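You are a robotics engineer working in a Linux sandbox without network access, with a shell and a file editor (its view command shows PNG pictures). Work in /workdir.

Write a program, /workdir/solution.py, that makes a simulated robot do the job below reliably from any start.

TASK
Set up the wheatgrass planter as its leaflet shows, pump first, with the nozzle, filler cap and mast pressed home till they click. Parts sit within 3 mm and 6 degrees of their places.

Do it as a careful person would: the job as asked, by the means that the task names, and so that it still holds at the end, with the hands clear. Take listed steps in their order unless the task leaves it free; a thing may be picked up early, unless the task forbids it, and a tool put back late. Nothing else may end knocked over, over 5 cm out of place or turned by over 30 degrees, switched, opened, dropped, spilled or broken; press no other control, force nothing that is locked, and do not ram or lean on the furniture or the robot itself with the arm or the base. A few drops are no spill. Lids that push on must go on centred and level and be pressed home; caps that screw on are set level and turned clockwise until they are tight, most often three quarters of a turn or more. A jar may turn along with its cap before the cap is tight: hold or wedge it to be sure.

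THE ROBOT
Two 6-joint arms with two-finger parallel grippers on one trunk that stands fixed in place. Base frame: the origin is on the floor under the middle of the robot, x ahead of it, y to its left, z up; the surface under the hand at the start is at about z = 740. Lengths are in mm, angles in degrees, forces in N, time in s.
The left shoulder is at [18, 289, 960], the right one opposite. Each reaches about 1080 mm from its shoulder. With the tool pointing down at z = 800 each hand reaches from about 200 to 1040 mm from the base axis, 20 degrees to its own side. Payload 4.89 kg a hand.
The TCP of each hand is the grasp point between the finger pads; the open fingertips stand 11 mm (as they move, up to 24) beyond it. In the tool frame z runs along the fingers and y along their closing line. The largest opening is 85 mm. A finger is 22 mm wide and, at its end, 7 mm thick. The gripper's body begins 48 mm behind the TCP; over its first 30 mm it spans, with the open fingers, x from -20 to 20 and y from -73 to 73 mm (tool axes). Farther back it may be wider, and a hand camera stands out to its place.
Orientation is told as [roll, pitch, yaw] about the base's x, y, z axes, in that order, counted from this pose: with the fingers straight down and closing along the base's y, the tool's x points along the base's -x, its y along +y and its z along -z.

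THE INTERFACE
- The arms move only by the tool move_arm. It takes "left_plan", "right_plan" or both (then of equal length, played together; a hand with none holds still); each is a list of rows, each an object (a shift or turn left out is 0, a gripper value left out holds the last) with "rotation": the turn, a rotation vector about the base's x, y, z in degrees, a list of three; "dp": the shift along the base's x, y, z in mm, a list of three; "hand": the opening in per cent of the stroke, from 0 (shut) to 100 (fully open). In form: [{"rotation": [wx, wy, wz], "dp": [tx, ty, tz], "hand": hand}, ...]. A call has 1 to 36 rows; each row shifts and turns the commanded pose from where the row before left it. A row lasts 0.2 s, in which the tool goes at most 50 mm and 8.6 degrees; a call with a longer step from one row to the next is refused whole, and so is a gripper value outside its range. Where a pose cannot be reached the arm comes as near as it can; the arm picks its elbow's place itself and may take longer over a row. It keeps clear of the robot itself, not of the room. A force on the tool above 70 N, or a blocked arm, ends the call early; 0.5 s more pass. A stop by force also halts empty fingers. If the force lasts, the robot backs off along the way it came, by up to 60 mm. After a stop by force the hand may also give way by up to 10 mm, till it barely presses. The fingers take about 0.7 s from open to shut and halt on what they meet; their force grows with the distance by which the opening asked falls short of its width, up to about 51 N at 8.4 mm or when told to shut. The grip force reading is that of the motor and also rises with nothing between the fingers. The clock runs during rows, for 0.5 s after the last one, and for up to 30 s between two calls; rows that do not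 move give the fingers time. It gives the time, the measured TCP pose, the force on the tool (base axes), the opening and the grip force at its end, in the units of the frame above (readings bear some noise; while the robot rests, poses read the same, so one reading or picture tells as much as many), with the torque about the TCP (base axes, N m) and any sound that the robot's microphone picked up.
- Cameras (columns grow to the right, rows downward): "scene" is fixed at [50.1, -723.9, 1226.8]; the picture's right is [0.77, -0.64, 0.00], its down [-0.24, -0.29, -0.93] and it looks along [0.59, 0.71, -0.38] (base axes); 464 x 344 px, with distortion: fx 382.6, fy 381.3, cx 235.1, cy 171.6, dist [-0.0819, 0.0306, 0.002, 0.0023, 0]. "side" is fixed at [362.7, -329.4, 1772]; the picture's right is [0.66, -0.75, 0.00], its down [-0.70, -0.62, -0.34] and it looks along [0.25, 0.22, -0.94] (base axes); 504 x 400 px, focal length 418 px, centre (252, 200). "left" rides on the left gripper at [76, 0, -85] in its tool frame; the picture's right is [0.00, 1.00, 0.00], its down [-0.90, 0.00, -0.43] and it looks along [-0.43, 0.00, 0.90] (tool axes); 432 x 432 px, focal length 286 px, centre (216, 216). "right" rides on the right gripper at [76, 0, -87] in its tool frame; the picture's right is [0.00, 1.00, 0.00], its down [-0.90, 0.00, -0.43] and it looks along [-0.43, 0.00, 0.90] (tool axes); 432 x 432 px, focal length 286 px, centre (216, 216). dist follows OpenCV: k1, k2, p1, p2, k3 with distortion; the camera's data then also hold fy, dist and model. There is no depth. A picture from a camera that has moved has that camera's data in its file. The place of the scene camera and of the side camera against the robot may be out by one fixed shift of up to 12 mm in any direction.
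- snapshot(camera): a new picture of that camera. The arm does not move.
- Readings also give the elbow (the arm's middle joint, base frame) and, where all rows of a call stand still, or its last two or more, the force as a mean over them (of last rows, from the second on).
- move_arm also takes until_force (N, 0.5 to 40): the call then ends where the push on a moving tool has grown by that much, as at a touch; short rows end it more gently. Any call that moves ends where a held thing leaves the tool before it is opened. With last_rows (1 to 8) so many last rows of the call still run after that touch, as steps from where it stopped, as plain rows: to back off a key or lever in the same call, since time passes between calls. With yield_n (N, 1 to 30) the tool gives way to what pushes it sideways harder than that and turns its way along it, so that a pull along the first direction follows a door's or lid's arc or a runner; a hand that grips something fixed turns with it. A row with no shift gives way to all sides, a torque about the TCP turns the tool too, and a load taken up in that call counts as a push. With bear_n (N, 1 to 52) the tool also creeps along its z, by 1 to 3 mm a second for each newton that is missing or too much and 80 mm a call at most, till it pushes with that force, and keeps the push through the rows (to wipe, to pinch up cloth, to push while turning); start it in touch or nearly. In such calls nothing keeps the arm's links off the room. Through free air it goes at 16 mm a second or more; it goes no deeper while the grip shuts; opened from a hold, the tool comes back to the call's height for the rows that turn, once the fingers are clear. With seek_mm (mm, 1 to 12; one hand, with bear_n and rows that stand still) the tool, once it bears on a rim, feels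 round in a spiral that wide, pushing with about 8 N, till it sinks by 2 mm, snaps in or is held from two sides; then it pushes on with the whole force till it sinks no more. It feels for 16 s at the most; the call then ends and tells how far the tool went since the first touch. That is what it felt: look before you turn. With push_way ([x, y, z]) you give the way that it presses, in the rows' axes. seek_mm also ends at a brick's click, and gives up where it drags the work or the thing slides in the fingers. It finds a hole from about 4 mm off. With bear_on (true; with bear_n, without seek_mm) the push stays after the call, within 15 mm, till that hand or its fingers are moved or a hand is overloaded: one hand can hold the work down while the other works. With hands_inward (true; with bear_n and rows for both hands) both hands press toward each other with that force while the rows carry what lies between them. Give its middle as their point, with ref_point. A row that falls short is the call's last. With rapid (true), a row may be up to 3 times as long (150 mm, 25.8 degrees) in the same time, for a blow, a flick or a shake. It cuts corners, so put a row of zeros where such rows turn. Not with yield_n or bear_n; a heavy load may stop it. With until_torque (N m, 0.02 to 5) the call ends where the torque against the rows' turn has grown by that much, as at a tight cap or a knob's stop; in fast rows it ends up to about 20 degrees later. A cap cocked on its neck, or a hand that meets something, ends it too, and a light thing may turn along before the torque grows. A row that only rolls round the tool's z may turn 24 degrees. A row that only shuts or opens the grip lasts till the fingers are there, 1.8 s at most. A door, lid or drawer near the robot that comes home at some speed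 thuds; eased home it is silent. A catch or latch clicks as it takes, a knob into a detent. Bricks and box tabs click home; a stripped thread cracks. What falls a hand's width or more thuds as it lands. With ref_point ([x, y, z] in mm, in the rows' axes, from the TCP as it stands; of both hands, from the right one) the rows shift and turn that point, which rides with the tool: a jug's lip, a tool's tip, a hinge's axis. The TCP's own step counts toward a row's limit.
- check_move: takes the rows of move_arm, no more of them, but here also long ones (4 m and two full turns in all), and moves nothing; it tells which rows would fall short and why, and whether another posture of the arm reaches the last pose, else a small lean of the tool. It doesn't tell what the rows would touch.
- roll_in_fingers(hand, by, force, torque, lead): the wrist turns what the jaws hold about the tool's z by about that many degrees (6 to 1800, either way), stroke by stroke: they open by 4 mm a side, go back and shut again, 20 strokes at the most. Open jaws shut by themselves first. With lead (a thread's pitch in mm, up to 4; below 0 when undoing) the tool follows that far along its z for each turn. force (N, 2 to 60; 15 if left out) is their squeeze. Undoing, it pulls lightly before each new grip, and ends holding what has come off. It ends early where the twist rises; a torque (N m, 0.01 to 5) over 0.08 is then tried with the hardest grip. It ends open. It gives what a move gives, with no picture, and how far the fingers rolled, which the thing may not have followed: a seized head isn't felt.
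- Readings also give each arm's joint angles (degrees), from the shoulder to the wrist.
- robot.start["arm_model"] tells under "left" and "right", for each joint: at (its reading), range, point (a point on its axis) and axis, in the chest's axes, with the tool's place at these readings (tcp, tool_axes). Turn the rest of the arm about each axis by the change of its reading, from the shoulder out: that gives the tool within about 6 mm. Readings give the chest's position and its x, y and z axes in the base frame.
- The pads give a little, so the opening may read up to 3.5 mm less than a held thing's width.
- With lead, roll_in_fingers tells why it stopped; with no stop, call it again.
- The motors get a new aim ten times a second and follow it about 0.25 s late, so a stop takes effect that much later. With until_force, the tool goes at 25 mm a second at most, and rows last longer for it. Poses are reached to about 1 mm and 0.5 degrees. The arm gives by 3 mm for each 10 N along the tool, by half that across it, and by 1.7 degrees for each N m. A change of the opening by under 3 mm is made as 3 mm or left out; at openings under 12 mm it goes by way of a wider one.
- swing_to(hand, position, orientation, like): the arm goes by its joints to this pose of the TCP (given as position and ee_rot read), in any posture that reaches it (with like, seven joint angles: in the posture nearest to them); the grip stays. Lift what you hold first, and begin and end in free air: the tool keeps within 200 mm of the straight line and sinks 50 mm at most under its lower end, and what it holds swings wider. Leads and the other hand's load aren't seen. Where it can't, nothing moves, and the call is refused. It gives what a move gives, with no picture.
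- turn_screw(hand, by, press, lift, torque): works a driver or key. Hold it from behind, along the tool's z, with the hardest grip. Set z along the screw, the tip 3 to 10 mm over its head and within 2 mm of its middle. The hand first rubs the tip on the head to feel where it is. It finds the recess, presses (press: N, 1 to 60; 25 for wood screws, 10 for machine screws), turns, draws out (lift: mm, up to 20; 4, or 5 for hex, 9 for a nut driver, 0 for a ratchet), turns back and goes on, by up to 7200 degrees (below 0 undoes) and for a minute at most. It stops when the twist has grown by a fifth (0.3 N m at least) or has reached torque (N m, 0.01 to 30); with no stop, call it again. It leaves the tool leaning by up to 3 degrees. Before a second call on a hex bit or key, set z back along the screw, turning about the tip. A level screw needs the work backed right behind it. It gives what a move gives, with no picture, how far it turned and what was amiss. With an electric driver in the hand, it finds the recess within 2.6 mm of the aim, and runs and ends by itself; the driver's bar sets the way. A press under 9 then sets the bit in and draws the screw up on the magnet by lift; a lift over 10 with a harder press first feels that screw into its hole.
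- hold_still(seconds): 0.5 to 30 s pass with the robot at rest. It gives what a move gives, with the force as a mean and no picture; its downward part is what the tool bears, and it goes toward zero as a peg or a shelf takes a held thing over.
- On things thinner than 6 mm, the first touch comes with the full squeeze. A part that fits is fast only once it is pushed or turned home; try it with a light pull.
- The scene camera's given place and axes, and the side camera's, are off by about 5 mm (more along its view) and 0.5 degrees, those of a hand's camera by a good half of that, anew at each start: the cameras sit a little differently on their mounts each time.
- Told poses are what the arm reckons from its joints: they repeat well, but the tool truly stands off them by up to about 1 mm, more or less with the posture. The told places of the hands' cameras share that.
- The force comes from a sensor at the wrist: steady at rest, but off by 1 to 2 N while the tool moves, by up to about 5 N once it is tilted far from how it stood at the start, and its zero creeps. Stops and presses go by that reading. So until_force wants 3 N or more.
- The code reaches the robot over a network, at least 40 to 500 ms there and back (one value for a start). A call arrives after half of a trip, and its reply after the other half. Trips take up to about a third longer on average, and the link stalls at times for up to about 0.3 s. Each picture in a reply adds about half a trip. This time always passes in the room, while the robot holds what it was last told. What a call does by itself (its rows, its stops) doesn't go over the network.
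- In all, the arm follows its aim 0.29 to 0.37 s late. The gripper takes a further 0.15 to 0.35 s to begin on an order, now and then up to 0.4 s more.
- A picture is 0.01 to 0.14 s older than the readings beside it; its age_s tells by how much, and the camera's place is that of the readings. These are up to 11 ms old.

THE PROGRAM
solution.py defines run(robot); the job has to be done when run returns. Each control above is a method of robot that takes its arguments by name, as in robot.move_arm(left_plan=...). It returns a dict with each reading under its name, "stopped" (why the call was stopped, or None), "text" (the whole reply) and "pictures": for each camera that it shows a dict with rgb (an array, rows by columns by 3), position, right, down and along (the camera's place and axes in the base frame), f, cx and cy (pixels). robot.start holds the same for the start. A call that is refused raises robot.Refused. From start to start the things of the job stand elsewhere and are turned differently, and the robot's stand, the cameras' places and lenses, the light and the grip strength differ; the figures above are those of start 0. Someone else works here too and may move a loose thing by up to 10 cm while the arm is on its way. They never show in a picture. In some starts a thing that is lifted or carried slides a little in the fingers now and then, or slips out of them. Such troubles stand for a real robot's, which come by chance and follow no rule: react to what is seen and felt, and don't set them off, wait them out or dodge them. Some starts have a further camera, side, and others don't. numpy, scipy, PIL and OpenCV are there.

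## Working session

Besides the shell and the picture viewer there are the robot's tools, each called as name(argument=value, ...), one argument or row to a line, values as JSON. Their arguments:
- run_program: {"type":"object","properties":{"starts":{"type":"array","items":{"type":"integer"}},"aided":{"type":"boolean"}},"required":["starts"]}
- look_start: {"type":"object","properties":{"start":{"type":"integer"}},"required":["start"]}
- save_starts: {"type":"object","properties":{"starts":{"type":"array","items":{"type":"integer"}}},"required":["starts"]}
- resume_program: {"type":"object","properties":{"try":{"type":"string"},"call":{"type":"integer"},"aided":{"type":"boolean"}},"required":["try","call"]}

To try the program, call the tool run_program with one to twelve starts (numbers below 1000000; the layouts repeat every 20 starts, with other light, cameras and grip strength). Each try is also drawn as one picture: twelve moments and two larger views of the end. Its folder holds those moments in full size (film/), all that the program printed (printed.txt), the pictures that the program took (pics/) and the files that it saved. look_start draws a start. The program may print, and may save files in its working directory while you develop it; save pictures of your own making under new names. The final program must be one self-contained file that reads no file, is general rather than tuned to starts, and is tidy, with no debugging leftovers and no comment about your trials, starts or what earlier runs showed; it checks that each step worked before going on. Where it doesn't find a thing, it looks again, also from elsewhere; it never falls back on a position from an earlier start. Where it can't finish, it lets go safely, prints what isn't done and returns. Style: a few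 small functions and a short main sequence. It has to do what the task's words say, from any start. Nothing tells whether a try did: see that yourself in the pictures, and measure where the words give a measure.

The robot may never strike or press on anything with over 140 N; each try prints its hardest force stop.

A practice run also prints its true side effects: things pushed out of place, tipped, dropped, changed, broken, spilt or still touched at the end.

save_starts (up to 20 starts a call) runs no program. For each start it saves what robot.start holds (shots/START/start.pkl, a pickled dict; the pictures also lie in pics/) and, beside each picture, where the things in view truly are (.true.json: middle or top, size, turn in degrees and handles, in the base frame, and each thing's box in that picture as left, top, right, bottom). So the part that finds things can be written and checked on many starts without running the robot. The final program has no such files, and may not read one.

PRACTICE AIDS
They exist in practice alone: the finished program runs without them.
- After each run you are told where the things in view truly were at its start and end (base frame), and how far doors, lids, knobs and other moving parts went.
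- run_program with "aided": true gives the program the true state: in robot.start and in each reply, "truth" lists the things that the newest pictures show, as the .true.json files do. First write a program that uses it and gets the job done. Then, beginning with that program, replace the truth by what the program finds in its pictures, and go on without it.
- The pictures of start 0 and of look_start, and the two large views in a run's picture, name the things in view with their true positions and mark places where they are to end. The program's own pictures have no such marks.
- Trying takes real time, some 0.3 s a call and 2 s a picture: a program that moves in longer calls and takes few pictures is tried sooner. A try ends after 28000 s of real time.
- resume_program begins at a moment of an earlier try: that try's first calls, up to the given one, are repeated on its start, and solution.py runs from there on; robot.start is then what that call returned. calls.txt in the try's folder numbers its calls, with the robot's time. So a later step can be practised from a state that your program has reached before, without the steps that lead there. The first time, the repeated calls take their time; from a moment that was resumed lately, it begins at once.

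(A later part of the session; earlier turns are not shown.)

```bash
cd /workdir; cat src/a_shapes.py src/b_vision.py
```

```text
"""Sets up the wheatgrass planter as its leaflet shows.

The hand cameras are calibrated on the deck. Every part is then found by its outline, taken,
checked in the fingers, set in its place by touch and checked once more. Lengths are in mm,
angles in degrees; poses are 4 x 4 matrices in the base frame.
"""
from contextlib import suppress
from copy import copy
from dataclasses import dataclass, field

import cv2
import numpy as np
from scipy.optimize import least_squares
from scipy.spatial import KDTree
from scipy.spatial.transform import Rotation

UP = np.array([0., 0., 1.])


class Trouble(Exception):
    """A step did not work."""


# ---------------------------------------------------------------- poses

def pose(position=(0, 0, 0), yaw=0., turn=(0, 0, 0)):
    """The pose at a position, turned by yaw and then by a rotation vector."""
    matrix = np.eye(4)
    rotation = Rotation.from_rotvec(turn, degrees=True) * Rotation.from_euler('z', yaw, degrees=True)
    matrix[:3, :3], matrix[:3, 3] = rotation.as_matrix(), position
    return matrix


def moved(at, shift=(0, 0, 0), turn=(0, 0, 0)):
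    """A pose shifted and turned about its own origin, along the base's axes."""
    matrix = pose(turn=turn) @ at
    matrix[:3, 3] = at[:3, 3] + shift
    return matrix


def apply(at, points):
    return np.asarray(points) @ at[:3, :3].T + at[:3, 3]


def yaw_of(at):
    return np.degrees(np.arctan2(at[1, 0] - at[0, 1], at[0, 0] + at[1, 1]))


def tilt_of(at):
    return np.degrees(np.arccos(np.clip(at[2, 2], -1, 1)))


def angle_between(a, b):
    return np.degrees(np.arccos(np.clip(((a[:3, :3] * b[:3, :3]).sum() - 1) / 2, -1, 1)))


def wrap(angle, period=360):
    return (angle + period / 2) % period - period / 2


def apart(a, b):
    """The level distance between two poses."""
    return np.linalg.norm(a[:2, 3] - b[:2, 3])


def close_to(a, b, distance, angle):
    return np.linalg.norm(a[:3, 3] - b[:3, 3]) < distance and angle_between(a, b) < angle


def unit(vectors):
    return vectors / np.maximum(np.linalg.norm(vectors, axis=-1, keepdims=True), 1e-9)


# ---------------------------------------------------------------- shapes
# A shape is a table of points on a thing's edges. Each row holds a point, the normals of the two
# faces that meet there and the thing's tone. A point lies on the outline seen by a camera if just
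# one of its two faces looks at that camera.

# Colours are logarithms: brightness, red against green and yellow against blue. For each tone:
# the mix of these that falls at its outline, a clear fall, its usual hue, the spread of the hue,
# its range of brightness, and whether a gleam may turn the fall into a rise.
TONES = {
    'black': (-1, 0, 0, .25, 0, 0, .08, -9, -.1, 0),
    'glossy': (-1, 0, 0, .25, 0, 0, .08, -9, .1, 1),
    'shiny': (-1, 0, 0, .25, 0, 0, .15, -9, 9, 1),
    'white': (1, 0, 0, .18, 0, 0, .18, -.25, 9, 0),
    'pale': (1, 0, 0, .18, 0, 0, .18, -1, 9, 0),
    'clear': (.12, -1, -1, .06, -.06, -.045, .05, -.7, 9, 0),
    'milky': (1, .67, .33, .22, -.15, -.09, .1, -.7, 9, 0),
    'brown': (-.2, 1, 1, .2, .17, .21, .06, -9, .3, 0),
    'red': (0, 1, .5, .4, .95, .58, .12, -9, 9, 0),
    'yellow': (.4, 0, 1, .25, .14, 1.05, .12, -9, 9, 0),
    'blue': (0, -.5, -1, .3, -.42, -.74, .1, -9, 9, 0),
    'teal': (0, -1, -.5, .3, -.77, -.4, .12, -9, 9, 0),
}
TONE_TABLE = np.array(list(TONES.values()), np.float32)


def edge_rows(points, first, second, tone):
    points, first, second = np.broadcast_arrays(points, first, second)
    index = np.full((len(points), 1), list(TONES).index(tone))
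    return np.hstack([points, unit(first), unit(second), index])


def lathe(profile, tone, walls=(), at=(0, 0), hole=False, count=28):
    """A convex round body (or a round hole) from (radius, height) pairs listed from below.

    walls numbers the stretches of the profile that are true surfaces.
    """
    def ring(radius, height, shift=0.):
        angle = (np.arange(count) + shift) * 2 * np.pi / count
        return np.stack([radius * np.cos(angle), radius * np.sin(angle), np.full(count, height)], 1)

    steps = np.diff(np.array(profile, float), axis=0)
    faces = [(0, -1)] + [(-dz if hole else dz, -dr) for dr, dz in steps] + [(0, 1)]
    rows = [edge_rows(ring(*corner), ring(*faces[i]), ring(*faces[i + 1]), tone)
            for i, corner in enumerate(profile)]
    for i in walls:
        count_along = max(1, int(steps[i, 1] / 6))
        for share in (np.arange(count_along) + .5) / count_along:
            rows.append(edge_rows(ring(*(profile[i] + share * steps[i])), ring(*faces[i + 1], -.5),
                                  ring(*faces[i + 1], .5), tone))
    rows = np.vstack(rows)
    rows[:, :2] += at
    return rows


def block(size, heights, tone, at=(0, 0), flat=False, corner=2.):
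    """A box between two heights; a flat one is just its top face, seen against anything."""
    half = np.array([size[0], size[1], heights[1] - heights[0]]) / 2
    middle, axes, rows = np.array([*at, np.mean(heights)]), np.eye(3), []
    for along, a, b in ((0, 1, 2), (1, 0, 2), (2, 0, 1))[:2 if flat else 3]:
        reach = max(half[along] - corner, 0)
        offsets = np.linspace(-reach, reach, int(np.clip(reach / 2, 1, 20)) + 1)[:, None] * axes[along]
        for first in (axes[a], -axes[a]):
            for second in (axes[b], -axes[b])[:1 if flat else 2]:
                normals = (UP + first / 5, first / 5 - UP) if flat else (first, second)
                rows.append(edge_rows(middle + (first + second) * half + offsets, *normals, tone))
    return np.vstack(rows)


def between_heights(shape, low, high):
    return shape[(shape[:, 2] >= low) & (shape[:, 2] <= high)]


def tube(radii, heights, tone):
    """The flanks of a round body, without its end faces."""
    return between_heights(lathe(list(zip(radii, heights)), tone, [0]), heights[0] + 1, heights[1] - 1)


def placed(shape, at):
    turn = at[:3, :3].T
    return np.hstack([apply(at, shape[:, :3]), shape[:, 3:6] @ turn, shape[:, 6:9] @ turn, shape[:, 9:]])


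# ---------------------------------------------------------------- the kit
# The planter's frame: x to its back, y to its left, z up from the table under the tank's middle.
# A part's frame is parallel to that, with the origin under the part.

POT_HOLES = [(14, -96), (14, -32), (14, 32), (14, 96)]
CAP_HOLE, FLOAT_HOLE, CRADLE, SOCKET, HANDLE = (-32, 64), (-32, -64), (-24, 0), (69, 0), (-32, 0)

BOSS = block((26, 36), (0, 70), 'white', SOCKET, flat=True)
BRIM = block((112, 280), (0, 70), 'white', flat=True, corner=4)
RIM = np.vstack([BRIM, BOSS[BOSS[:, 0] > 60], block((15, 25.4), (0, 67.7), 'black', SOCKET, flat=True)])
HOLES = {at: lathe([(radius, 0), (radius, 8)], 'teal', at=at, hole=True)
         for at, radius in {CAP_HOLE: 10.5, FLOAT_HOLE: 8.6, **dict.fromkeys(POT_HOLES, 17.5)}.items()}
DECK, DECK_TOP = (np.vstack([block((102, 270), (0, 8), 'teal', flat=flat, corner=4), *HOLES.values()])
                  for flat in (False, True))
LEAFLET = placed(block((297, 421), (-1, 0), 'white', (148.5, 0), flat=True), pose(turn=(0, -60, 0)))
LEAFLET_FACE = np.array([(x, y, x * 3 ** .5) for x in range(10, 148, 10) for y in range(-200, 201, 20)])
SLEEVE, SLEEVE_TOP = (block((20.5, 28.7), (0, 21.5), 'pale', flat=flat) for flat in (False, True))
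HOOD_HOLE = block((10.3, 18.4), (0, 21.4), 'black', flat=True)
HOOD = np.vstack([block((43.6, 219.2), (1, 16), 'pale', (-55.2, 0), corner=9), SLEEVE[SLEEVE[:, 0] > -8], HOOD_HOLE])
PUMP = block((25.1, 35.7), (0, 25.8), 'glossy')
GRILL = np.array([(12.6, y, z) for y in range(-10, 11) for z in (12, 15, 18)])
BORE_RIM = np.array([apply(pose(turn=(turn, 0, 0)), UP * 6.7) for turn in range(0, 360, 45)])
NOZZLE = lathe([(9, 0), (10.75, 13), (10.75, 18.5), (8.6, 21.5)], 'blue', walls=[1])
POT = lathe([(13.1, 0), (22.8, 30), (22.8, 33.3), (17, 43.2)], 'shiny')
MOUTH = lathe([(14, 43.1), (14, 43.2)], 'black')
POD = lathe([(9.4, 0), (12.6, 47.8)], 'brown', walls=[0])
DOME, MILKY_DOME = (lathe([(20.4, 0), (21, 24.2), (15.2, 31), (8, 34)], tone, [0, 1]) for tone in ('clear', 'milky'))
FLOAT_HEAD = lathe([(11.15, 38.7), (11.15, 52.6)], 'red', walls=[0])
STEM = between_heights(lathe([(8, 0), (8, 38)], 'white', walls=[0]), 0, 37)
CAP_HEAD = lathe([(13.8, 7.9), (13.8, 21.3)], 'yellow', walls=[0])
PLUG = between_heights(lathe([(10, 0), (10, 8)], 'yellow', walls=[0]), 0, 7)
SHAFT = block((14, 24), (0, 133.9), 'shiny')
TENON = block((10, 18), (133.9, 153.7), 'black')
FOOT = block((48, 48), (0, 6), 'black', corner=6)
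IN_FOOT = pose(UP * 8.5)    # how the mast stands in the foot that it comes in


@dataclass
class Kind:
    """How a part looks and how it is handled."""
    shape: np.ndarray
    spots: list             # points in it, each with the tone there
    height: float
    width: float = 0        # between the fingers
    grip: tuple = (0, 0, 0)  # where the fingertips go
    squeeze: float = 3      # by how much the opening asked falls short of the width
    entry: float = 0        # how far over its seat it first can touch
    nudge: float = 9        # the push that it gets if it catches on its way in
    clicks: bool = False
    period: int = 0         # it looks the same after this turn; 0 if it is round
    step: float = 4         # the grid on which it is searched for
    sway: int = 180         # how far it may stand turned


KINDS = {
    'deck': Kind(DECK, [((*HANDLE, 30), 'teal'), ((0, 125, 8), 'teal'), ((0, -125, 8), 'teal')],
                 30, 44, (*HANDLE, 12), 10, 8, period=360, step=8),
    'tank': Kind(RIM, [((*SOCKET, 68), 'black')], 70, period=360, step=7, sway=25),
    'leaflet': Kind(LEAFLET, [((2, -200, 3), 'white'), ((2, 200, 3), 'white')], 0, period=360, step=8, sway=15),
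    'mast in foot': Kind(np.vstack([placed(TENON, IN_FOOT), FOOT]), [((0, 0, 157), 'black')], 162, period=180),
    'foot': Kind(FOOT, [((0, 0, 6), 'black')], 37, period=90),
    'mast': Kind(np.vstack([TENON, between_heights(SHAFT, 32, 134)]), [((0, 0, 148.5), 'black')],
                 153.5, 24, (0, 0, 96.5), 9, 44, 14, clicks=True, period=180),
    'hood': Kind(HOOD, [((0, 0, 19), 'black'), ((-55, 60, 16), 'pale'), ((-55, -60, 16), 'pale')],
                 21, 29, (0, 0, 3), 9, 20, 18, period=360, step=6),
    'pot': Kind(np.vstack([POT, MOUTH]), [((0, 0, 30), 'black')], 43, 34.6, (0, 0, 35), 3, 30),
    'pod': Kind(POD, [((0, 0, 24), 'brown')], 49, 25, (0, 0, 39), 2.5, 40),
    'dome': Kind(DOME, [((0, 0, 18), 'clear')], 34, 41.4, (0, 0, 10), 3, 10),
    'milky dome': Kind(MILKY_DOME, [((0, 0, 18), 'milky')], 34),
    'float': Kind(FLOAT_HEAD, [((0, 0, 46), 'red')], 54, 22.4, (0, 0, 41), 8, 38),
    'cap': Kind(CAP_HEAD, [((0, 0, 15), 'yellow')], 23, 28.5, (0, 0, 11), 9, 8, clicks=True),
    'nozzle': Kind(NOZZLE, [((0, 0, 14), 'blue')], 22, 21.4, (0, 0, 7), 9, 10, clicks=True),
    'pump': Kind(PUMP, [((0, 0, 13), 'black')], 38, 36, (0, 0, 12), 6, 6, period=180),
}

# What a part looks like against the deck, where that is not as on the table.
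ON_DECK = {'dome': 'milky dome'}

# Holds across a part, with their widths, by which it can be brought to a handier place.
CROSSWISE = {'pump': [((0, 0, 12), 26)], 'hood': [((-55, -40, 3), 44), ((-55, 40, 3), 44)]}

# What shows of a part in its seat, where that is not its whole shape.
SEATED = {
    'pump': block((25.1, 35.7), (0, 25.8), 'glossy', flat=True),
    'deck': DECK_TOP,
    'pot': lathe([(22.8, 30), (22.8, 33.3), (17, 43.2)], 'black'),
    'dome': MILKY_DOME,
    'mast': TENON,
    'hood': np.vstack([SLEEVE_TOP[SLEEVE_TOP[:, 0] > -8], HOOD_HOLE]),
}
SEEDS = np.array([(x, y, 48) for x in range(-9, 10) for y in range(-9, 10)])

# The upper edges of the narrow holes, in the planter's frame.
NARROW = {name: placed(between_heights(HOLES[hole], 7, 9), pose(UP * 62))
          for name, hole in (('float', FLOAT_HOLE), ('cap', CAP_HOLE))}

# For a part that has fallen over: the turns about its x and y after which it rests, the heights at
# which it can be taken, and its shape as seen from the side.
FALLEN = {
    'pump': ([(90, 0), (0, 90), (140, 0)], [17], np.vstack([PUMP, tube((4, 4), (25, 39), 'glossy')])),
    'nozzle': ([(0, 84), (0, 180)], [15], np.vstack([NOZZLE, tube((9, 9), (0, 12), 'blue')])),
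    'pot': ([(0, 72), (0, 180)], [31, 12], np.vstack([POT, tube((13.1, 16.5), (0, 30), 'shiny'),
                                                      tube((17.2, 17.2), (34, 43), 'shiny')])),
    'pod': ([(0, 86)], [30, 14], POD),
    'dome': ([(0, 90), (0, 180)], [16], DOME),
    'float': ([(0, 85)], [43, 18], np.vstack([FLOAT_HEAD, STEM])),
    'cap': ([(0, 64), (0, 90), (0, 180)], [15.5], np.vstack([CAP_HEAD, PLUG])),
    'mast': ([(90, 0), (0, 90), (104, 0), (0, 104)], [96, 65], np.vstack([between_heights(TENON, 134, 154), SHAFT])),
}

# The leaflet's steps: each part and its seat in the planter's frame.
STEPS = [('pump', (*CRADLE, 5)), ('nozzle', (*CRADLE, 33)), ('deck', (0, 0, 62)),
         *[(name, (*hole, height)) for name, height in (('pot', 40), ('pod', 43), ('dome', 73)) for hole in POT_HOLES],
         ('float', (*FLOAT_HOLE, 32)), ('cap', (*CAP_HOLE, 62)), ('mast', (*SOCKET, 36)), ('hood', (*SOCKET, 170))]


@dataclass(eq=False)
class Part:
    name: str
    at: np.ndarray
    views: list = field(default_factory=list)   # the pictures in which it was found again

    @property
    def kind(self):
        return KINDS[self.name]

    @property
    def upright(self):
        return tilt_of(self.at) < 30

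    @property
    def shape(self):
        if self.name in FALLEN and 30 < tilt_of(self.at) < 150:
            return FALLEN[self.name][2]
        return POT if self.name == 'pot' and not self.upright else self.kind.shape     # without its mouth

    def under(self, frame):
        """The part, with its pose taken as one within a frame."""
        return Part(self.name, frame @ self.at)

    def points(self):
        x, y, _ = self.kind.grip
        inner = LEAFLET_FACE if self.name == 'leaflet' else [(x, y, 0), (x, y, self.kind.height)]
        return apply(self.at, np.vstack([self.shape[:, :3], inner]))


def resting(name, turn):
    """The pose of a part that is turned by a rotation vector and rests on the plane z = 0."""
    part = Part(name, pose(turn=turn))
    return moved(part.at, -apply(part.at, part.kind.spots[0][0]) * (1, 1, 0) - UP * part.points()[:, 2].min()
                 if not part.upright else (0, 0, 0))


def fingertip(opening):
    """How far the fingertips stand beyond the TCP."""
    return np.sqrt(57 ** 2 - (opening / 2 - 6) ** 2) - 32.8


def hand_boxes(opening):
    """The hand as boxes (least and greatest x, y, z) in the frame of its pose, z pointing up."""
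    gap, tip = opening / 2, -fingertip(opening)
    sides = [(-11, 11, gap, gap + 14, tip, tip + 50), (-19, 19, gap + 2, gap + 24, tip + 40, 50),
             (-19, 19, gap + 2, min(gap + 44, 75), tip + 48, 60)]
    mirrored = [(x0, x1, -y1, -y0, z0, z1) for x0, x1, y0, y1, z0, z1 in sides]
    return np.array(sides + mirrored + [(-20, 20, -73, 73, 48, 80), (-100, 0, -25, 25, 68, 120),
< truncated lines 321-335 >
...+ 1, (0, 0), .6)
    pixels = cv2.blur(image, (5, 5))[::4, ::4].reshape(-1, 3)
    pixels = pixels[(pixels.min(1) > 45) & (pixels.max(1) < 245)]
    casts, cast = np.log(pixels / pixels[:, 1:2]), np.zeros(3)
    for width in (.3, .15, .08, .05):
        distance = np.abs(casts - cast).max(1)
        grey = distance <= max(width, np.percentile(distance, 5))
        cast = np.median(casts[grey], 0)
    channels = np.log(.1 + .9 * image / np.exp(cast) / np.median(pixels[grey, 1]))
    return (channels @ np.array([(1 / 3, 1, .5), (1 / 3, -1, .5), (1 / 3, 0, -1)])).astype(np.float32)


class View:
    """A picture of a hand's camera, with the pose of the hand at that time."""

    def __init__(self, picture, hand, opening, mount):
        self.hand, self.opening = hand, opening
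        self.focal, self.centre = picture['f'], np.array([picture['cx'], picture['cy']])
        self.told = pose(picture['position'])
        axes = np.stack([picture[axis] for axis in ('right', 'down', 'along')], 1)
        self.told[:3, :3] = Rotation.from_matrix(axes).as_matrix()
        self.image = balanced(picture['rgb'])
        self.detail = self.image - cv2.GaussianBlur(self.image, (0, 0), 4)     # without soft shadows
        self.glare = (cv2.blur(picture['rgb'], (2, 2)).min(2) > 245).astype(np.uint8)
        self.remount(mount)

    def mounted(self, mount):
        return self.told @ pose(mount[:3], turn=mount[3:])

    def remount(self, mount):
        """Corrects the camera's pose by the error of its mount and masks the fingers."""
        self.camera = self.mounted(mount)
        self.free = np.zeros(self.image.shape[:2], np.uint8)
        self.free[2:-2, 2:-2] = 1
        for box in hand_boxes(self.opening)[:7]:
            self.hide(apply(self.hand, corners(box)))

    def hide(self, points):
        hull = cv2.convexHull(self.project(points).round().astype(np.int32))
        cv2.fillConvexPoly(self.free, hull, 0)
        cv2.polylines(self.free, [hull], True, 0, 5)

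    def without(self, bodies):
        """The view with some convex bodies, each given by points, masked."""
        view = copy(self)
        view.free = self.free.copy()
        for points in bodies:
            view.hide(points)
        return view

    def project(self, points, camera=None):
        camera = self.camera if camera is None else camera
        local = (points - camera[:3, 3]) @ camera[:3, :3]
        return self.centre + self.focal * local[..., :2] / np.maximum(local[..., 2:], 15)

    def sees(self, pixels):
        return sample(self.free, pixels) > 0


def sample(image, pixels):
    """An image's values at pixels; zero outside it."""
    count = pixels[..., 0].size
    grid = np.zeros((count // 500 + 1, 500, 2), np.float32)
    grid.reshape(-1, 2)[:count] = pixels.reshape(-1, 2) - .5
    values = cv2.remap(image, grid, None, cv2.INTER_LINEAR)
    return values.reshape(-1, *image.shape[2:])[:count].reshape(pixels.shape[:-1] + image.shape[2:])


def likeness(colours, tones):
    """How well colours match tones (rows of TONE_TABLE), from 0 to 1. Glare may make a hue pale."""
    hue, usual = colours[..., 1:], tones[..., 4:6]
    bleached = (colours[..., 0] > .18) & (usual[..., 1] > 1)    # yellow under a lamp
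    depth = np.clip((hue * usual).sum(-1) / ((usual ** 2).sum(-1) + 1e-9), .3 * ~bleached, 1.5)
    distance = np.linalg.norm(hue - depth[..., None] * usual, axis=-1) / tones[..., 6]
    return np.clip(3 - 2 * distance, 0, 1) * (colours[..., 0] >= tones[..., 7]) * (colours[..., 0] <= tones[..., 8])


def outline(shape, shifts, view):
    """For a shape at many shifts: which shift, point, outward normal and tone of outline points."""
    rays = shifts - view.camera[:3, 3]
    first, second = ((shape[:, :3] * normal).sum(1) + rays @ normal.T
                     for normal in (shape[:, 3:6], shape[:, 6:9]))
    which, row = np.nonzero(first * second < 0)
    normals = unit(np.abs(second[which, row, None]) * shape[row, 3:6]
                   + np.abs(first[which, row, None]) * shape[row, 6:9])
    return which, shape[row, :3] + shifts[which], normals, TONE_TABLE[shape[row, 9].astype(int)]


def falls(image, inner, outer, tones):
    """The fall of each tone between two pixels, as a share of a clear one."""
    fall = ((sample(image, inner) - sample(image, outer)) * tones[..., :3]).sum(-1) / tones[..., 3]
    return np.where(tones[..., 9] > 0, np.abs(fall), fall)


def scores(shape, shifts, views, margin, strict=False):
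    """The share of a shape's outline that the views show, for each shift.

    A strict score counts only edges that are sharp and run along the outline.
    """
    shown, seen = np.zeros((2, len(shifts)))
    for view in views:
        which, points, normals, tones = outline(shape, shifts, view)
        inner, outer = view.project(points - margin * normals), view.project(points + margin * normals)
        if strict:
            middle, along = (inner + outer) / 2, (outer - inner)[:, ::-1] * (.5, -.5)
            fall = 5 * falls(view.detail, inner, outer, tones)
            fall -= 7 * np.abs(falls(view.detail, middle + along, middle - along, tones))
        else:
            fall = falls(view.image, inner, outer, tones)
        fits = likeness(sample(view.image, view.project(points - 2.5 * normals) if strict else inner), tones)
        weight = (view.sees(inner) & view.sees(outer)) * unit(view.camera[:3, 3] - points)[:, 2] ** 3
        weight *= 1 - sample(view.glare, inner) * sample(view.glare, outer)
        weight /= np.bincount(which)[which]
        shown += np.bincount(which, weight * fits * np.clip(fall, 0, 1), len(shifts))
        seen += np.bincount(which, weight, len(shifts))
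    return shown / np.maximum(seen, min(.15 * len(views), .6))


def score(shape, at, views):
    return scores(placed(shape, at), np.zeros((1, 3)), views, 1.3, strict=True)[0]


def edges(shape, view, reach):
    """Outline points with the pixels of the edges found near them, and their normals in the picture."""
    _, points, normals, tones = outline(shape, np.zeros((1, 3)), view)
    pixels, normals = view.project(points), unit(normals @ view.camera[:3, :2])
    widths = np.maximum(reach * view.focal / np.linalg.norm(points - view.camera[:3, 3], axis=1), 2)
    keep = view.sees(pixels + normals * widths[:, None]) & view.sees(pixels - normals * widths[:, None])
    points, pixels, normals, tones, widths = (a[keep] for a in (points, pixels, normals, tones, widths))
    if not len(points):
        return points, pixels, normals
    steps = np.arange(-widths.max() - .25, widths.max() + .5, .25)
    inner, outer = (pixels[:, None] + (steps[:, None] + shift) * normals[:, None] for shift in (-.75, .75))
    fall = falls(view.detail, inner, outer, tones[:, None])
    peaks = (fall >= np.roll(fall, 1, 1)) & (fall >= np.roll(fall, -1, 1)) & (np.abs(steps) < widths[:, None])
    merit = fall * peaks * (1 - .5 * (steps / widths[:, None]) ** 2)
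    found = merit.max(1) > .15
    return points[found], (pixels + steps[merit.argmax(1), None] * normals)[found], normals[found]


def robust(misses, start):
    return least_squares(misses, start, loss='cauchy', f_scale=.6, max_nfev=25).x


LEVEL = np.eye(6)[[0, 1, 5]] * 10
LOOSE = np.eye(6) * 10


def fit(shape, at, views, freedom=LEVEL, reaches=(4, 2, 1.2)):
    """The pose at which a shape's outline lies on the pictures' edges.

    Each row of freedom is a shift and a turn of the size that the pose may be out by.
    """
    def changed(amounts):
        change = amounts @ freedom
        return moved(at, change[:3], change[3:])

    amounts = np.zeros(len(freedom))
    for reach in reaches:
        now = changed(amounts)
        found = [(view, *edges(placed(shape, now), view, reach)) for view in views]

        def misses(trial):
            change = changed(trial) @ np.linalg.inv(now)
            return np.concatenate([((view.project(apply(change, points)) - pixels) * normals).sum(1) / reach
                                   for view, points, pixels, normals in found] + [trial / 2])
        amounts = robust(misses, amounts)
    return changed(amounts)


def shows(views, points, tone, unseen=0):
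    """The share of the views in which points have a tone; unseen stands in where there is none."""
    votes, seen = 0, 0
    for view in views:
        pixels = view.project(points)
        weight = view.sees(pixels) * unit(view.camera[:3, 3] - points)[..., 2] ** 3
        votes, seen = votes + weight * likeness(sample(view.image, pixels), np.array(TONES[tone])), seen + weight
    return (votes + unseen * np.maximum(.1 - seen, 0)) / np.maximum(seen, .1)


def pump_lies(at):
    """The poses of the pump that have much the same outline, since it is as deep as it is high."""
    ways = [at @ pose(UP * 12.75, turn=(0, turn, 0)) @ pose(UP * -12.75) for turn in (0, 90, 180, 270)]
    return [way for way in ways if tilt_of(way) < 100] if tilt_of(at) < 100 else [at]


def contrast(faces, light, dark, views):
    """By how much some points of a face are lighter than others; a face looks along its frame's x."""
    total, seen = 0, 0
    for view in views:
        for face in faces:
            first, second = (view.project(apply(face, points)) for points in (light, dark))
            weight = max(unit(view.camera[:3, 3] - face[:3, 3]) @ face[:3, 0], 0) * view.sees(first).all()
            total += weight * (sample(view.image, first) - sample(view.image, second))[:, 0].mean()
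            seen += weight
    return total / max(seen, .5)


def grill_contrast(at, views):
    return contrast((at, at @ pose(yaw=180)), GRILL, GRILL * (1, 1, .3), views)


def shows_bore(at, views):
    """Whether a nozzle that stands on one of its ends has its bore on top."""
    top = pose(apply(at, UP * 10.75) + UP * 10.75, turn=(0, -90, 0))
    return contrast([top], BORE_RIM, BORE_RIM * .3, views) > .35


def stances(name, height, fallen=False):
    """The ways in which a part may rest at a height, turned finely enough for a search."""
    kind = KINDS[name]
    poses = []
    for turn in [(0, 0)] + (FALLEN[name][0] if fallen and name in FALLEN else []):
        part = Part(name, moved(resting(name, (*turn, 0)), UP * height))
        period = kind.period if np.linalg.norm(turn) % 180 == 0 else 360
        step = min(np.degrees(1.5 * kind.step / np.abs(part.points()[:, :2]).max()), 22.5)
        poses += [pose(yaw=yaw) @ part.at for yaw in np.arange(0, max(period, 1), step) if abs(wrap(yaw)) <= kind.sway]
    return poses


def search(name, bases, area, views, count=1, taken=lambda points: np.zeros(len(points), bool)):
    """The best scores and poses of a part: one of the base poses, shifted within an area."""
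    kind = KINDS[name]
    grid = np.meshgrid(np.arange(*area[:2], kind.step), np.arange(*area[2:], kind.step), [0.])
    grid, hits, sifted = np.stack(grid, -1).reshape(-1, 3), [], {}
    grid = grid[~taken(grid)]
    for base in bases:
        shifts, key = grid, ()
        for point, tone in kind.spots:
            key += tuple(apply(base, point).round())
            if key not in sifted:
                sifted[key] = shifts[shows(views, shifts + apply(base, point), tone, len(key) > 3) > .2]
            shifts = sifted[key]
        shape = placed(Part(name, base).shape, base)
        for rows in (shape[::max(1, len(shape) // 40)], shape):
            rating = scores(rows, shifts, views, kind.step * .85)
            best = np.argsort(-rating)[:max(15, 200 * count // len(bases))]
            shifts, rating = shifts[best], rating[best]
        hits += [(value, moved(base, shift)) for value, shift in zip(rating, shifts)]
    fitted, tilts = [], {round(tilt_of(base)) for base in bases}
    for tilt in tilts:
        for _, at in distinct([hit for hit in hits if round(tilt_of(hit[1])) == tilt], count + 4 + len(views), 6, 35):
            shape = Part(name, at).shape
            at = fit(shape, at, views, LEVEL[:3 if kind.period or tilt % 180 else 2], (kind.step * 1.2, 2.5, 1.5))
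            value = score(shape, at, views) - (.05 if tilt else 0)
            if name == 'pump':
                ways = pump_lies(at) if len(tilts) > 1 else [at]
                at = max(ways, key=lambda way: grill_contrast(way, views) - tilt_of(way) / 550)
                value *= .88 + np.clip(grill_contrast(at, views), 0, .27)
            elif name == 'nozzle' and len(tilts) > 1 and tilt % 180 == 0:
                value -= .4 * (shows_bore(at, views) != (tilt == 180))
            if not taken(apply(at, [kind.spots[0][0]]))[0]:
                fitted.append((value, at))
    return distinct(fitted, count, 20, 360)


def distinct(hits, count, distance, angle):
    """The best scores and poses that differ from each other by a distance or an angle."""
    picked = []
    for value, at in sorted(hits, key=lambda hit: -hit[0]):
        if all(apart(at, other) > distance or angle_between(at, other) > angle for _, other in picked):
            picked.append((value, at))
        if len(picked) == count:
            break
    return picked


def around(at, reach):
    """The part of the table within a reach of a pose."""
    span = np.array([-reach, reach])
    return (*np.clip(at[0, 3] + span, *TABLE[:2]), *np.clip(at[1, 3] + span, *TABLE[2:]))


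def cluttered(views, points):
    """Which points of the table's plane no view shows as bare table."""
    bare, seen = np.zeros((2, len(points)))
    for view in views:
        shade = cv2.GaussianBlur(view.image[..., 0], (0, 0), 1)
        sharp = np.hypot(cv2.Sobel(shade, -1, 1, 0), cv2.Sobel(shade, -1, 0, 1)) > .37
        busy = sharp & (view.free > 0)
        busy = cv2.morphologyEx(busy.astype(np.uint8), cv2.MORPH_CLOSE, np.ones((13, 13), np.uint8))
        pixels = view.project(points)
        weight = view.sees(pixels) * unit(view.camera[:3, 3] - points)[:, 2] ** 3
        bare, seen = bare + weight * (sample(busy, pixels) == 0), seen + weight
    return (seen > 0) & (bare < .25 * seen)


def calibrate(views, deck, rise):
    """The error of a camera's mount and the deck's pose that make all views of the deck agree.

    rise is how far the deck's height may be out.
    """
    def deck_at(values):
        return moved(deck, values[6:9] * (1, 1, rise / 10), (0, 0, values[9]))

    values = np.zeros(10)
    for reach in (14, 10, 7, 4, 2.5, 1.5, 1.5):
        now = deck_at(values)
        found = [(view, *edges(placed(KINDS['deck'].shape, now), view, reach)) for view in views]

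        def misses(trial):
            change = deck_at(trial) @ np.linalg.inv(now)
            return np.concatenate(
                [((view.project(apply(change, points), view.mounted(trial[:6])) - pixels) * normals).sum(1) / reach
                 for view, points, pixels, normals in found] + [trial[:3] / 20, trial[3:6] / 2, trial[8:9] / 10])
        values = robust(misses, values)
        for view in views:
            view.remount(values[:6])
    return values[:6], deck_at(values)
```

```bash
cd /workdir; sed -n 315,325p src/a_shapes.py; sed -n 1,14p src/b_vision.py; cat src/c_arm.py
```

```text
    """The hand as boxes (least and greatest x, y, z) in the frame of its pose, z pointing up."""
    gap, tip = opening / 2, -fingertip(opening)
    sides = [(-11, 11, gap, gap + 14, tip, tip + 50), (-19, 19, gap + 2, gap + 24, tip + 40, 50),
             (-19, 19, gap + 2, min(gap + 44, 75), tip + 48, 60)]
    mirrored = [(x0, x1, -y1, -y0, z0, z1) for x0, x1, y0, y1, z0, z1 in sides]
    return np.array(sides + mirrored + [(-20, 20, -73, 73, 48, 80), (-100, 0, -25, 25, 68, 120),
                                        (-45, 45, -45, 45, 78, 250)])


def corners(box):
    return np.array([(x, y, z) for x in box[:2] for y in box[2:4] for z in box[4:]])


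# ---------------------------------------------------------------- seeing

TABLE = (265, 1090, -480, 540)      # the least and greatest x and y at which things are looked for


def balanced(rgb):
    """A picture's colours, in which the grey of the table is about zero."""
    image = cv2.GaussianBlur(rgb.astype(np.float32) + 1, (0, 0), .6)
    pixels = cv2.blur(image, (5, 5))[::4, ::4].reshape(-1, 3)
    pixels = pixels[(pixels.min(1) > 45) & (pixels.max(1) < 245)]
    casts, cast = np.log(pixels / pixels[:, 1:2]), np.zeros(3)
    for width in (.3, .15, .08, .05):


# ---------------------------------------------------------------- the arms

class Blocked(Trouble):
    """The hand did not get where it was sent."""


class Dropped(Trouble):
    """The part has left the fingers."""

    def __init__(self, part):
        super().__init__(f'the {part.name} slipped out of the fingers')
        self.at = part.at


def rows_along(path):
    return [{'dp': (b[:3, 3] - a[:3, 3]).tolist(),
             'rotation': Rotation.from_matrix(b[:3, :3] @ a[:3, :3].T).as_rotvec(degrees=True).tolist()}
            for a, b in zip(path, path[1:])]


class Arm:
    """One arm with its hand and camera. The hand's pose has z up and its camera towards -x."""
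    FOLDED, STRETCHED = 190, 808    # the least and greatest distance from shoulder to wrist

    def __init__(self, robot, side):
        self.robot, self.side = robot, side
        self.sign = 1 if side == 'left' else -1
        self.base = np.add(robot.start['chest position'], robot.start['arm_model'][side]['point'][0])
        self.mount = np.zeros(6)
        self.load = None        # the part in the fingers, with its pose in the hand's frame
        self.clicked = False
        self.read(robot.start)
        self.aim = self.at

    def read(self, reply):
        self.at = pose(reply[self.side + '_position'])
        self.at[:3, :3] = Rotation.from_euler('xyz', reply[self.side + '_ee_rot'], degrees=True).as_matrix()
        self.opening, self.force = reply[self.side + '_grip_width'], reply[self.side + '_ft_force'][2]
        self.stopped = reply.get('stopped')
        self.gripping = reply[self.side + '_finger_force'] > 3
        self.clicked |= any(sound in str(reply.get('heard')) for sound in ('snap', 'click'))

    def look(self):
        picture = self.robot.snapshot(camera=self.side)['pictures'][self.side]
        return View(picture, self.at, self.opening, self.mount)

    def wrist(self, at):
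        """The wrist's bearing from the shoulder, the arm's stretch and the wrist's height over the hand."""
        offset = at[:3, 3] + 242 * at[:3, 2] - self.base
        level = max(np.hypot(*offset[:2]), 140)
        bearing = np.arctan2(offset[1], offset[0]) + self.sign * np.arcsin(133 / level)
        lean = np.arctan2(at[0, 2] * np.cos(bearing) + at[1, 2] * np.sin(bearing), at[2, 2])
        out, up = np.sqrt(level ** 2 - 133 ** 2) - 100 * np.cos(lean), offset[2] + 100 * np.sin(lean)
        return np.degrees(bearing), np.hypot(out, up), min(up, offset[2]) + self.base[2] - at[2, 3]

    def forearm(self, at):
        """A box round the forearm's end, and its frame; it hangs low if the hand points away from the robot."""
        bearing, _, height = self.wrist(at)
        frame = pose((*apply(at, UP * 242)[:2], at[2, 3] + height), bearing)
        return np.array([(-160, -40, *sorted((-45 * self.sign, 185 * self.sign)), -55, 55)]), frame

    def winding(self, at):
        """The hand's yaw as the last joint reaches it."""
        bearing = self.wrist(at)[0]
        return bearing + wrap(yaw_of(at) - bearing)

    def reaches(self, at):
        bearing, stretch, height = self.wrist(at)
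        return self.FOLDED < stretch < self.STRETCHED and height > 130 and abs(wrap(yaw_of(at) - bearing)) < 165

    def confirms(self, at):
        """Whether the robot, too, finds a pose with a leaning hand within reach."""
        if tilt_of(at) < 10:
            return True
        path = self.between(self.aim, self.drawn_in(moved(at, UP * 120)), np.linspace(0, 1, 8)) + [at]
        return 'every row is in reach' in self.robot.check_move(**{self.side + '_plan': rows_along(path)})['text']

    def drawn_in(self, at):
        """The pose, brought towards the shoulder as far as it is beyond reach."""
        while self.wrist(at)[1] > self.STRETCHED:
            at = moved(at, unit((self.base - at[:3, 3]) * (1, 1, 0)) * 3)
        return at

    def between(self, start, goal, shares):
        """Poses on the way from one to another, turning the way that the last joint allows."""
        ends = np.array([[*at[:3, 3], self.winding(at),
                          *Rotation.from_matrix((at @ pose(yaw=-yaw_of(at)))[:3, :3]).as_rotvec(degrees=True)]
                         for at in (start, goal)])
        return [pose(values[:3], values[3], values[4:]) for values in ends[0] + np.outer(shares, ends[1] - ends[0])]

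    def rows(self, *goals):
        """Rows that lead through the goals, easing into and out of each stretch."""
        path, stride = [self.aim], 30 if self.load else 45
        for goal in goals:
            start = path[-1]
            turn = abs(self.winding(goal) - self.winding(start)) + 70 * np.linalg.norm(goal[:3, 2] - start[:3, 2])
            count = int(1.5 * max(np.linalg.norm(goal[:3, 3] - start[:3, 3]) / stride, turn / 8)) + 1
            shares = np.arange(1, count + 1) / count
            path += self.between(start, goal, shares ** 2 * (3 - 2 * shares))
        return rows_along(path)

    def play(self, rows, **options):
        """Plays rows; tells whether they were cut short."""
        for first in range(0, len(rows), 36):
            reply = self.robot.move_arm(**{self.side + '_plan': rows[first:first + 36]}, **options)
            self.read(reply)
            for row in rows[first:first + 36]:
                self.aim = moved(self.aim, row.get('dp', (0, 0, 0)), row.get('rotation', (0, 0, 0)))
            short = bool(self.stopped) or not close_to(self.aim, self.at, 4, 3)
            if short or 'bear_n' in options:
                self.aim = moved(self.at, -UP * .3 * max(self.force, 0))    # the arm gives under a load
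            if self.load and ('left the tool' in str(self.stopped) or not self.gripping):
                load, self.load = self.load, None
                raise Dropped(load.under(self.at))
            if short:
                return True
        return False

    def move(self, *goals, opening=None, **options):
        rows = self.rows(*goals)
        if opening is not None:
            rows[0]['hand'] = min(opening / .85, 100)
        if self.play(rows, **options) and close_to(self.at, goals[-1], 25, 10) and 'force' not in str(self.stopped):
            self.play(self.rows(goals[-1]), until_force=8)
        if not close_to(self.at, goals[-1], 5, 4):
            raise Blocked(f'the {self.side} arm did not get where it was sent')

    def rise(self, height):
        if height > self.at[2, 3]:
            self.move(self.drawn_in(moved(self.aim, UP * (height - self.aim[2, 3]))))

    def lower(self, depth, force=5):
        """Goes down by a depth at most, and tells whether it touched something on the way."""
        count = int(depth / 4) + 1
        return self.play([{'dp': [0, 0, -depth / count]}] * count, until_force=force)

    def press(self, force):
        """Presses down till a force is borne, and no longer."""
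        for _ in range(4):
            self.play([{}] * 4, bear_n=force, push_way=[0, 0, -1])
            if self.force > .9 * force - 1:
                break
        self.play(self.rows(self.at))

    def open_to(self, opening):
        self.load = None
        self.play([{'hand': min(opening / .85, 100)}])
```

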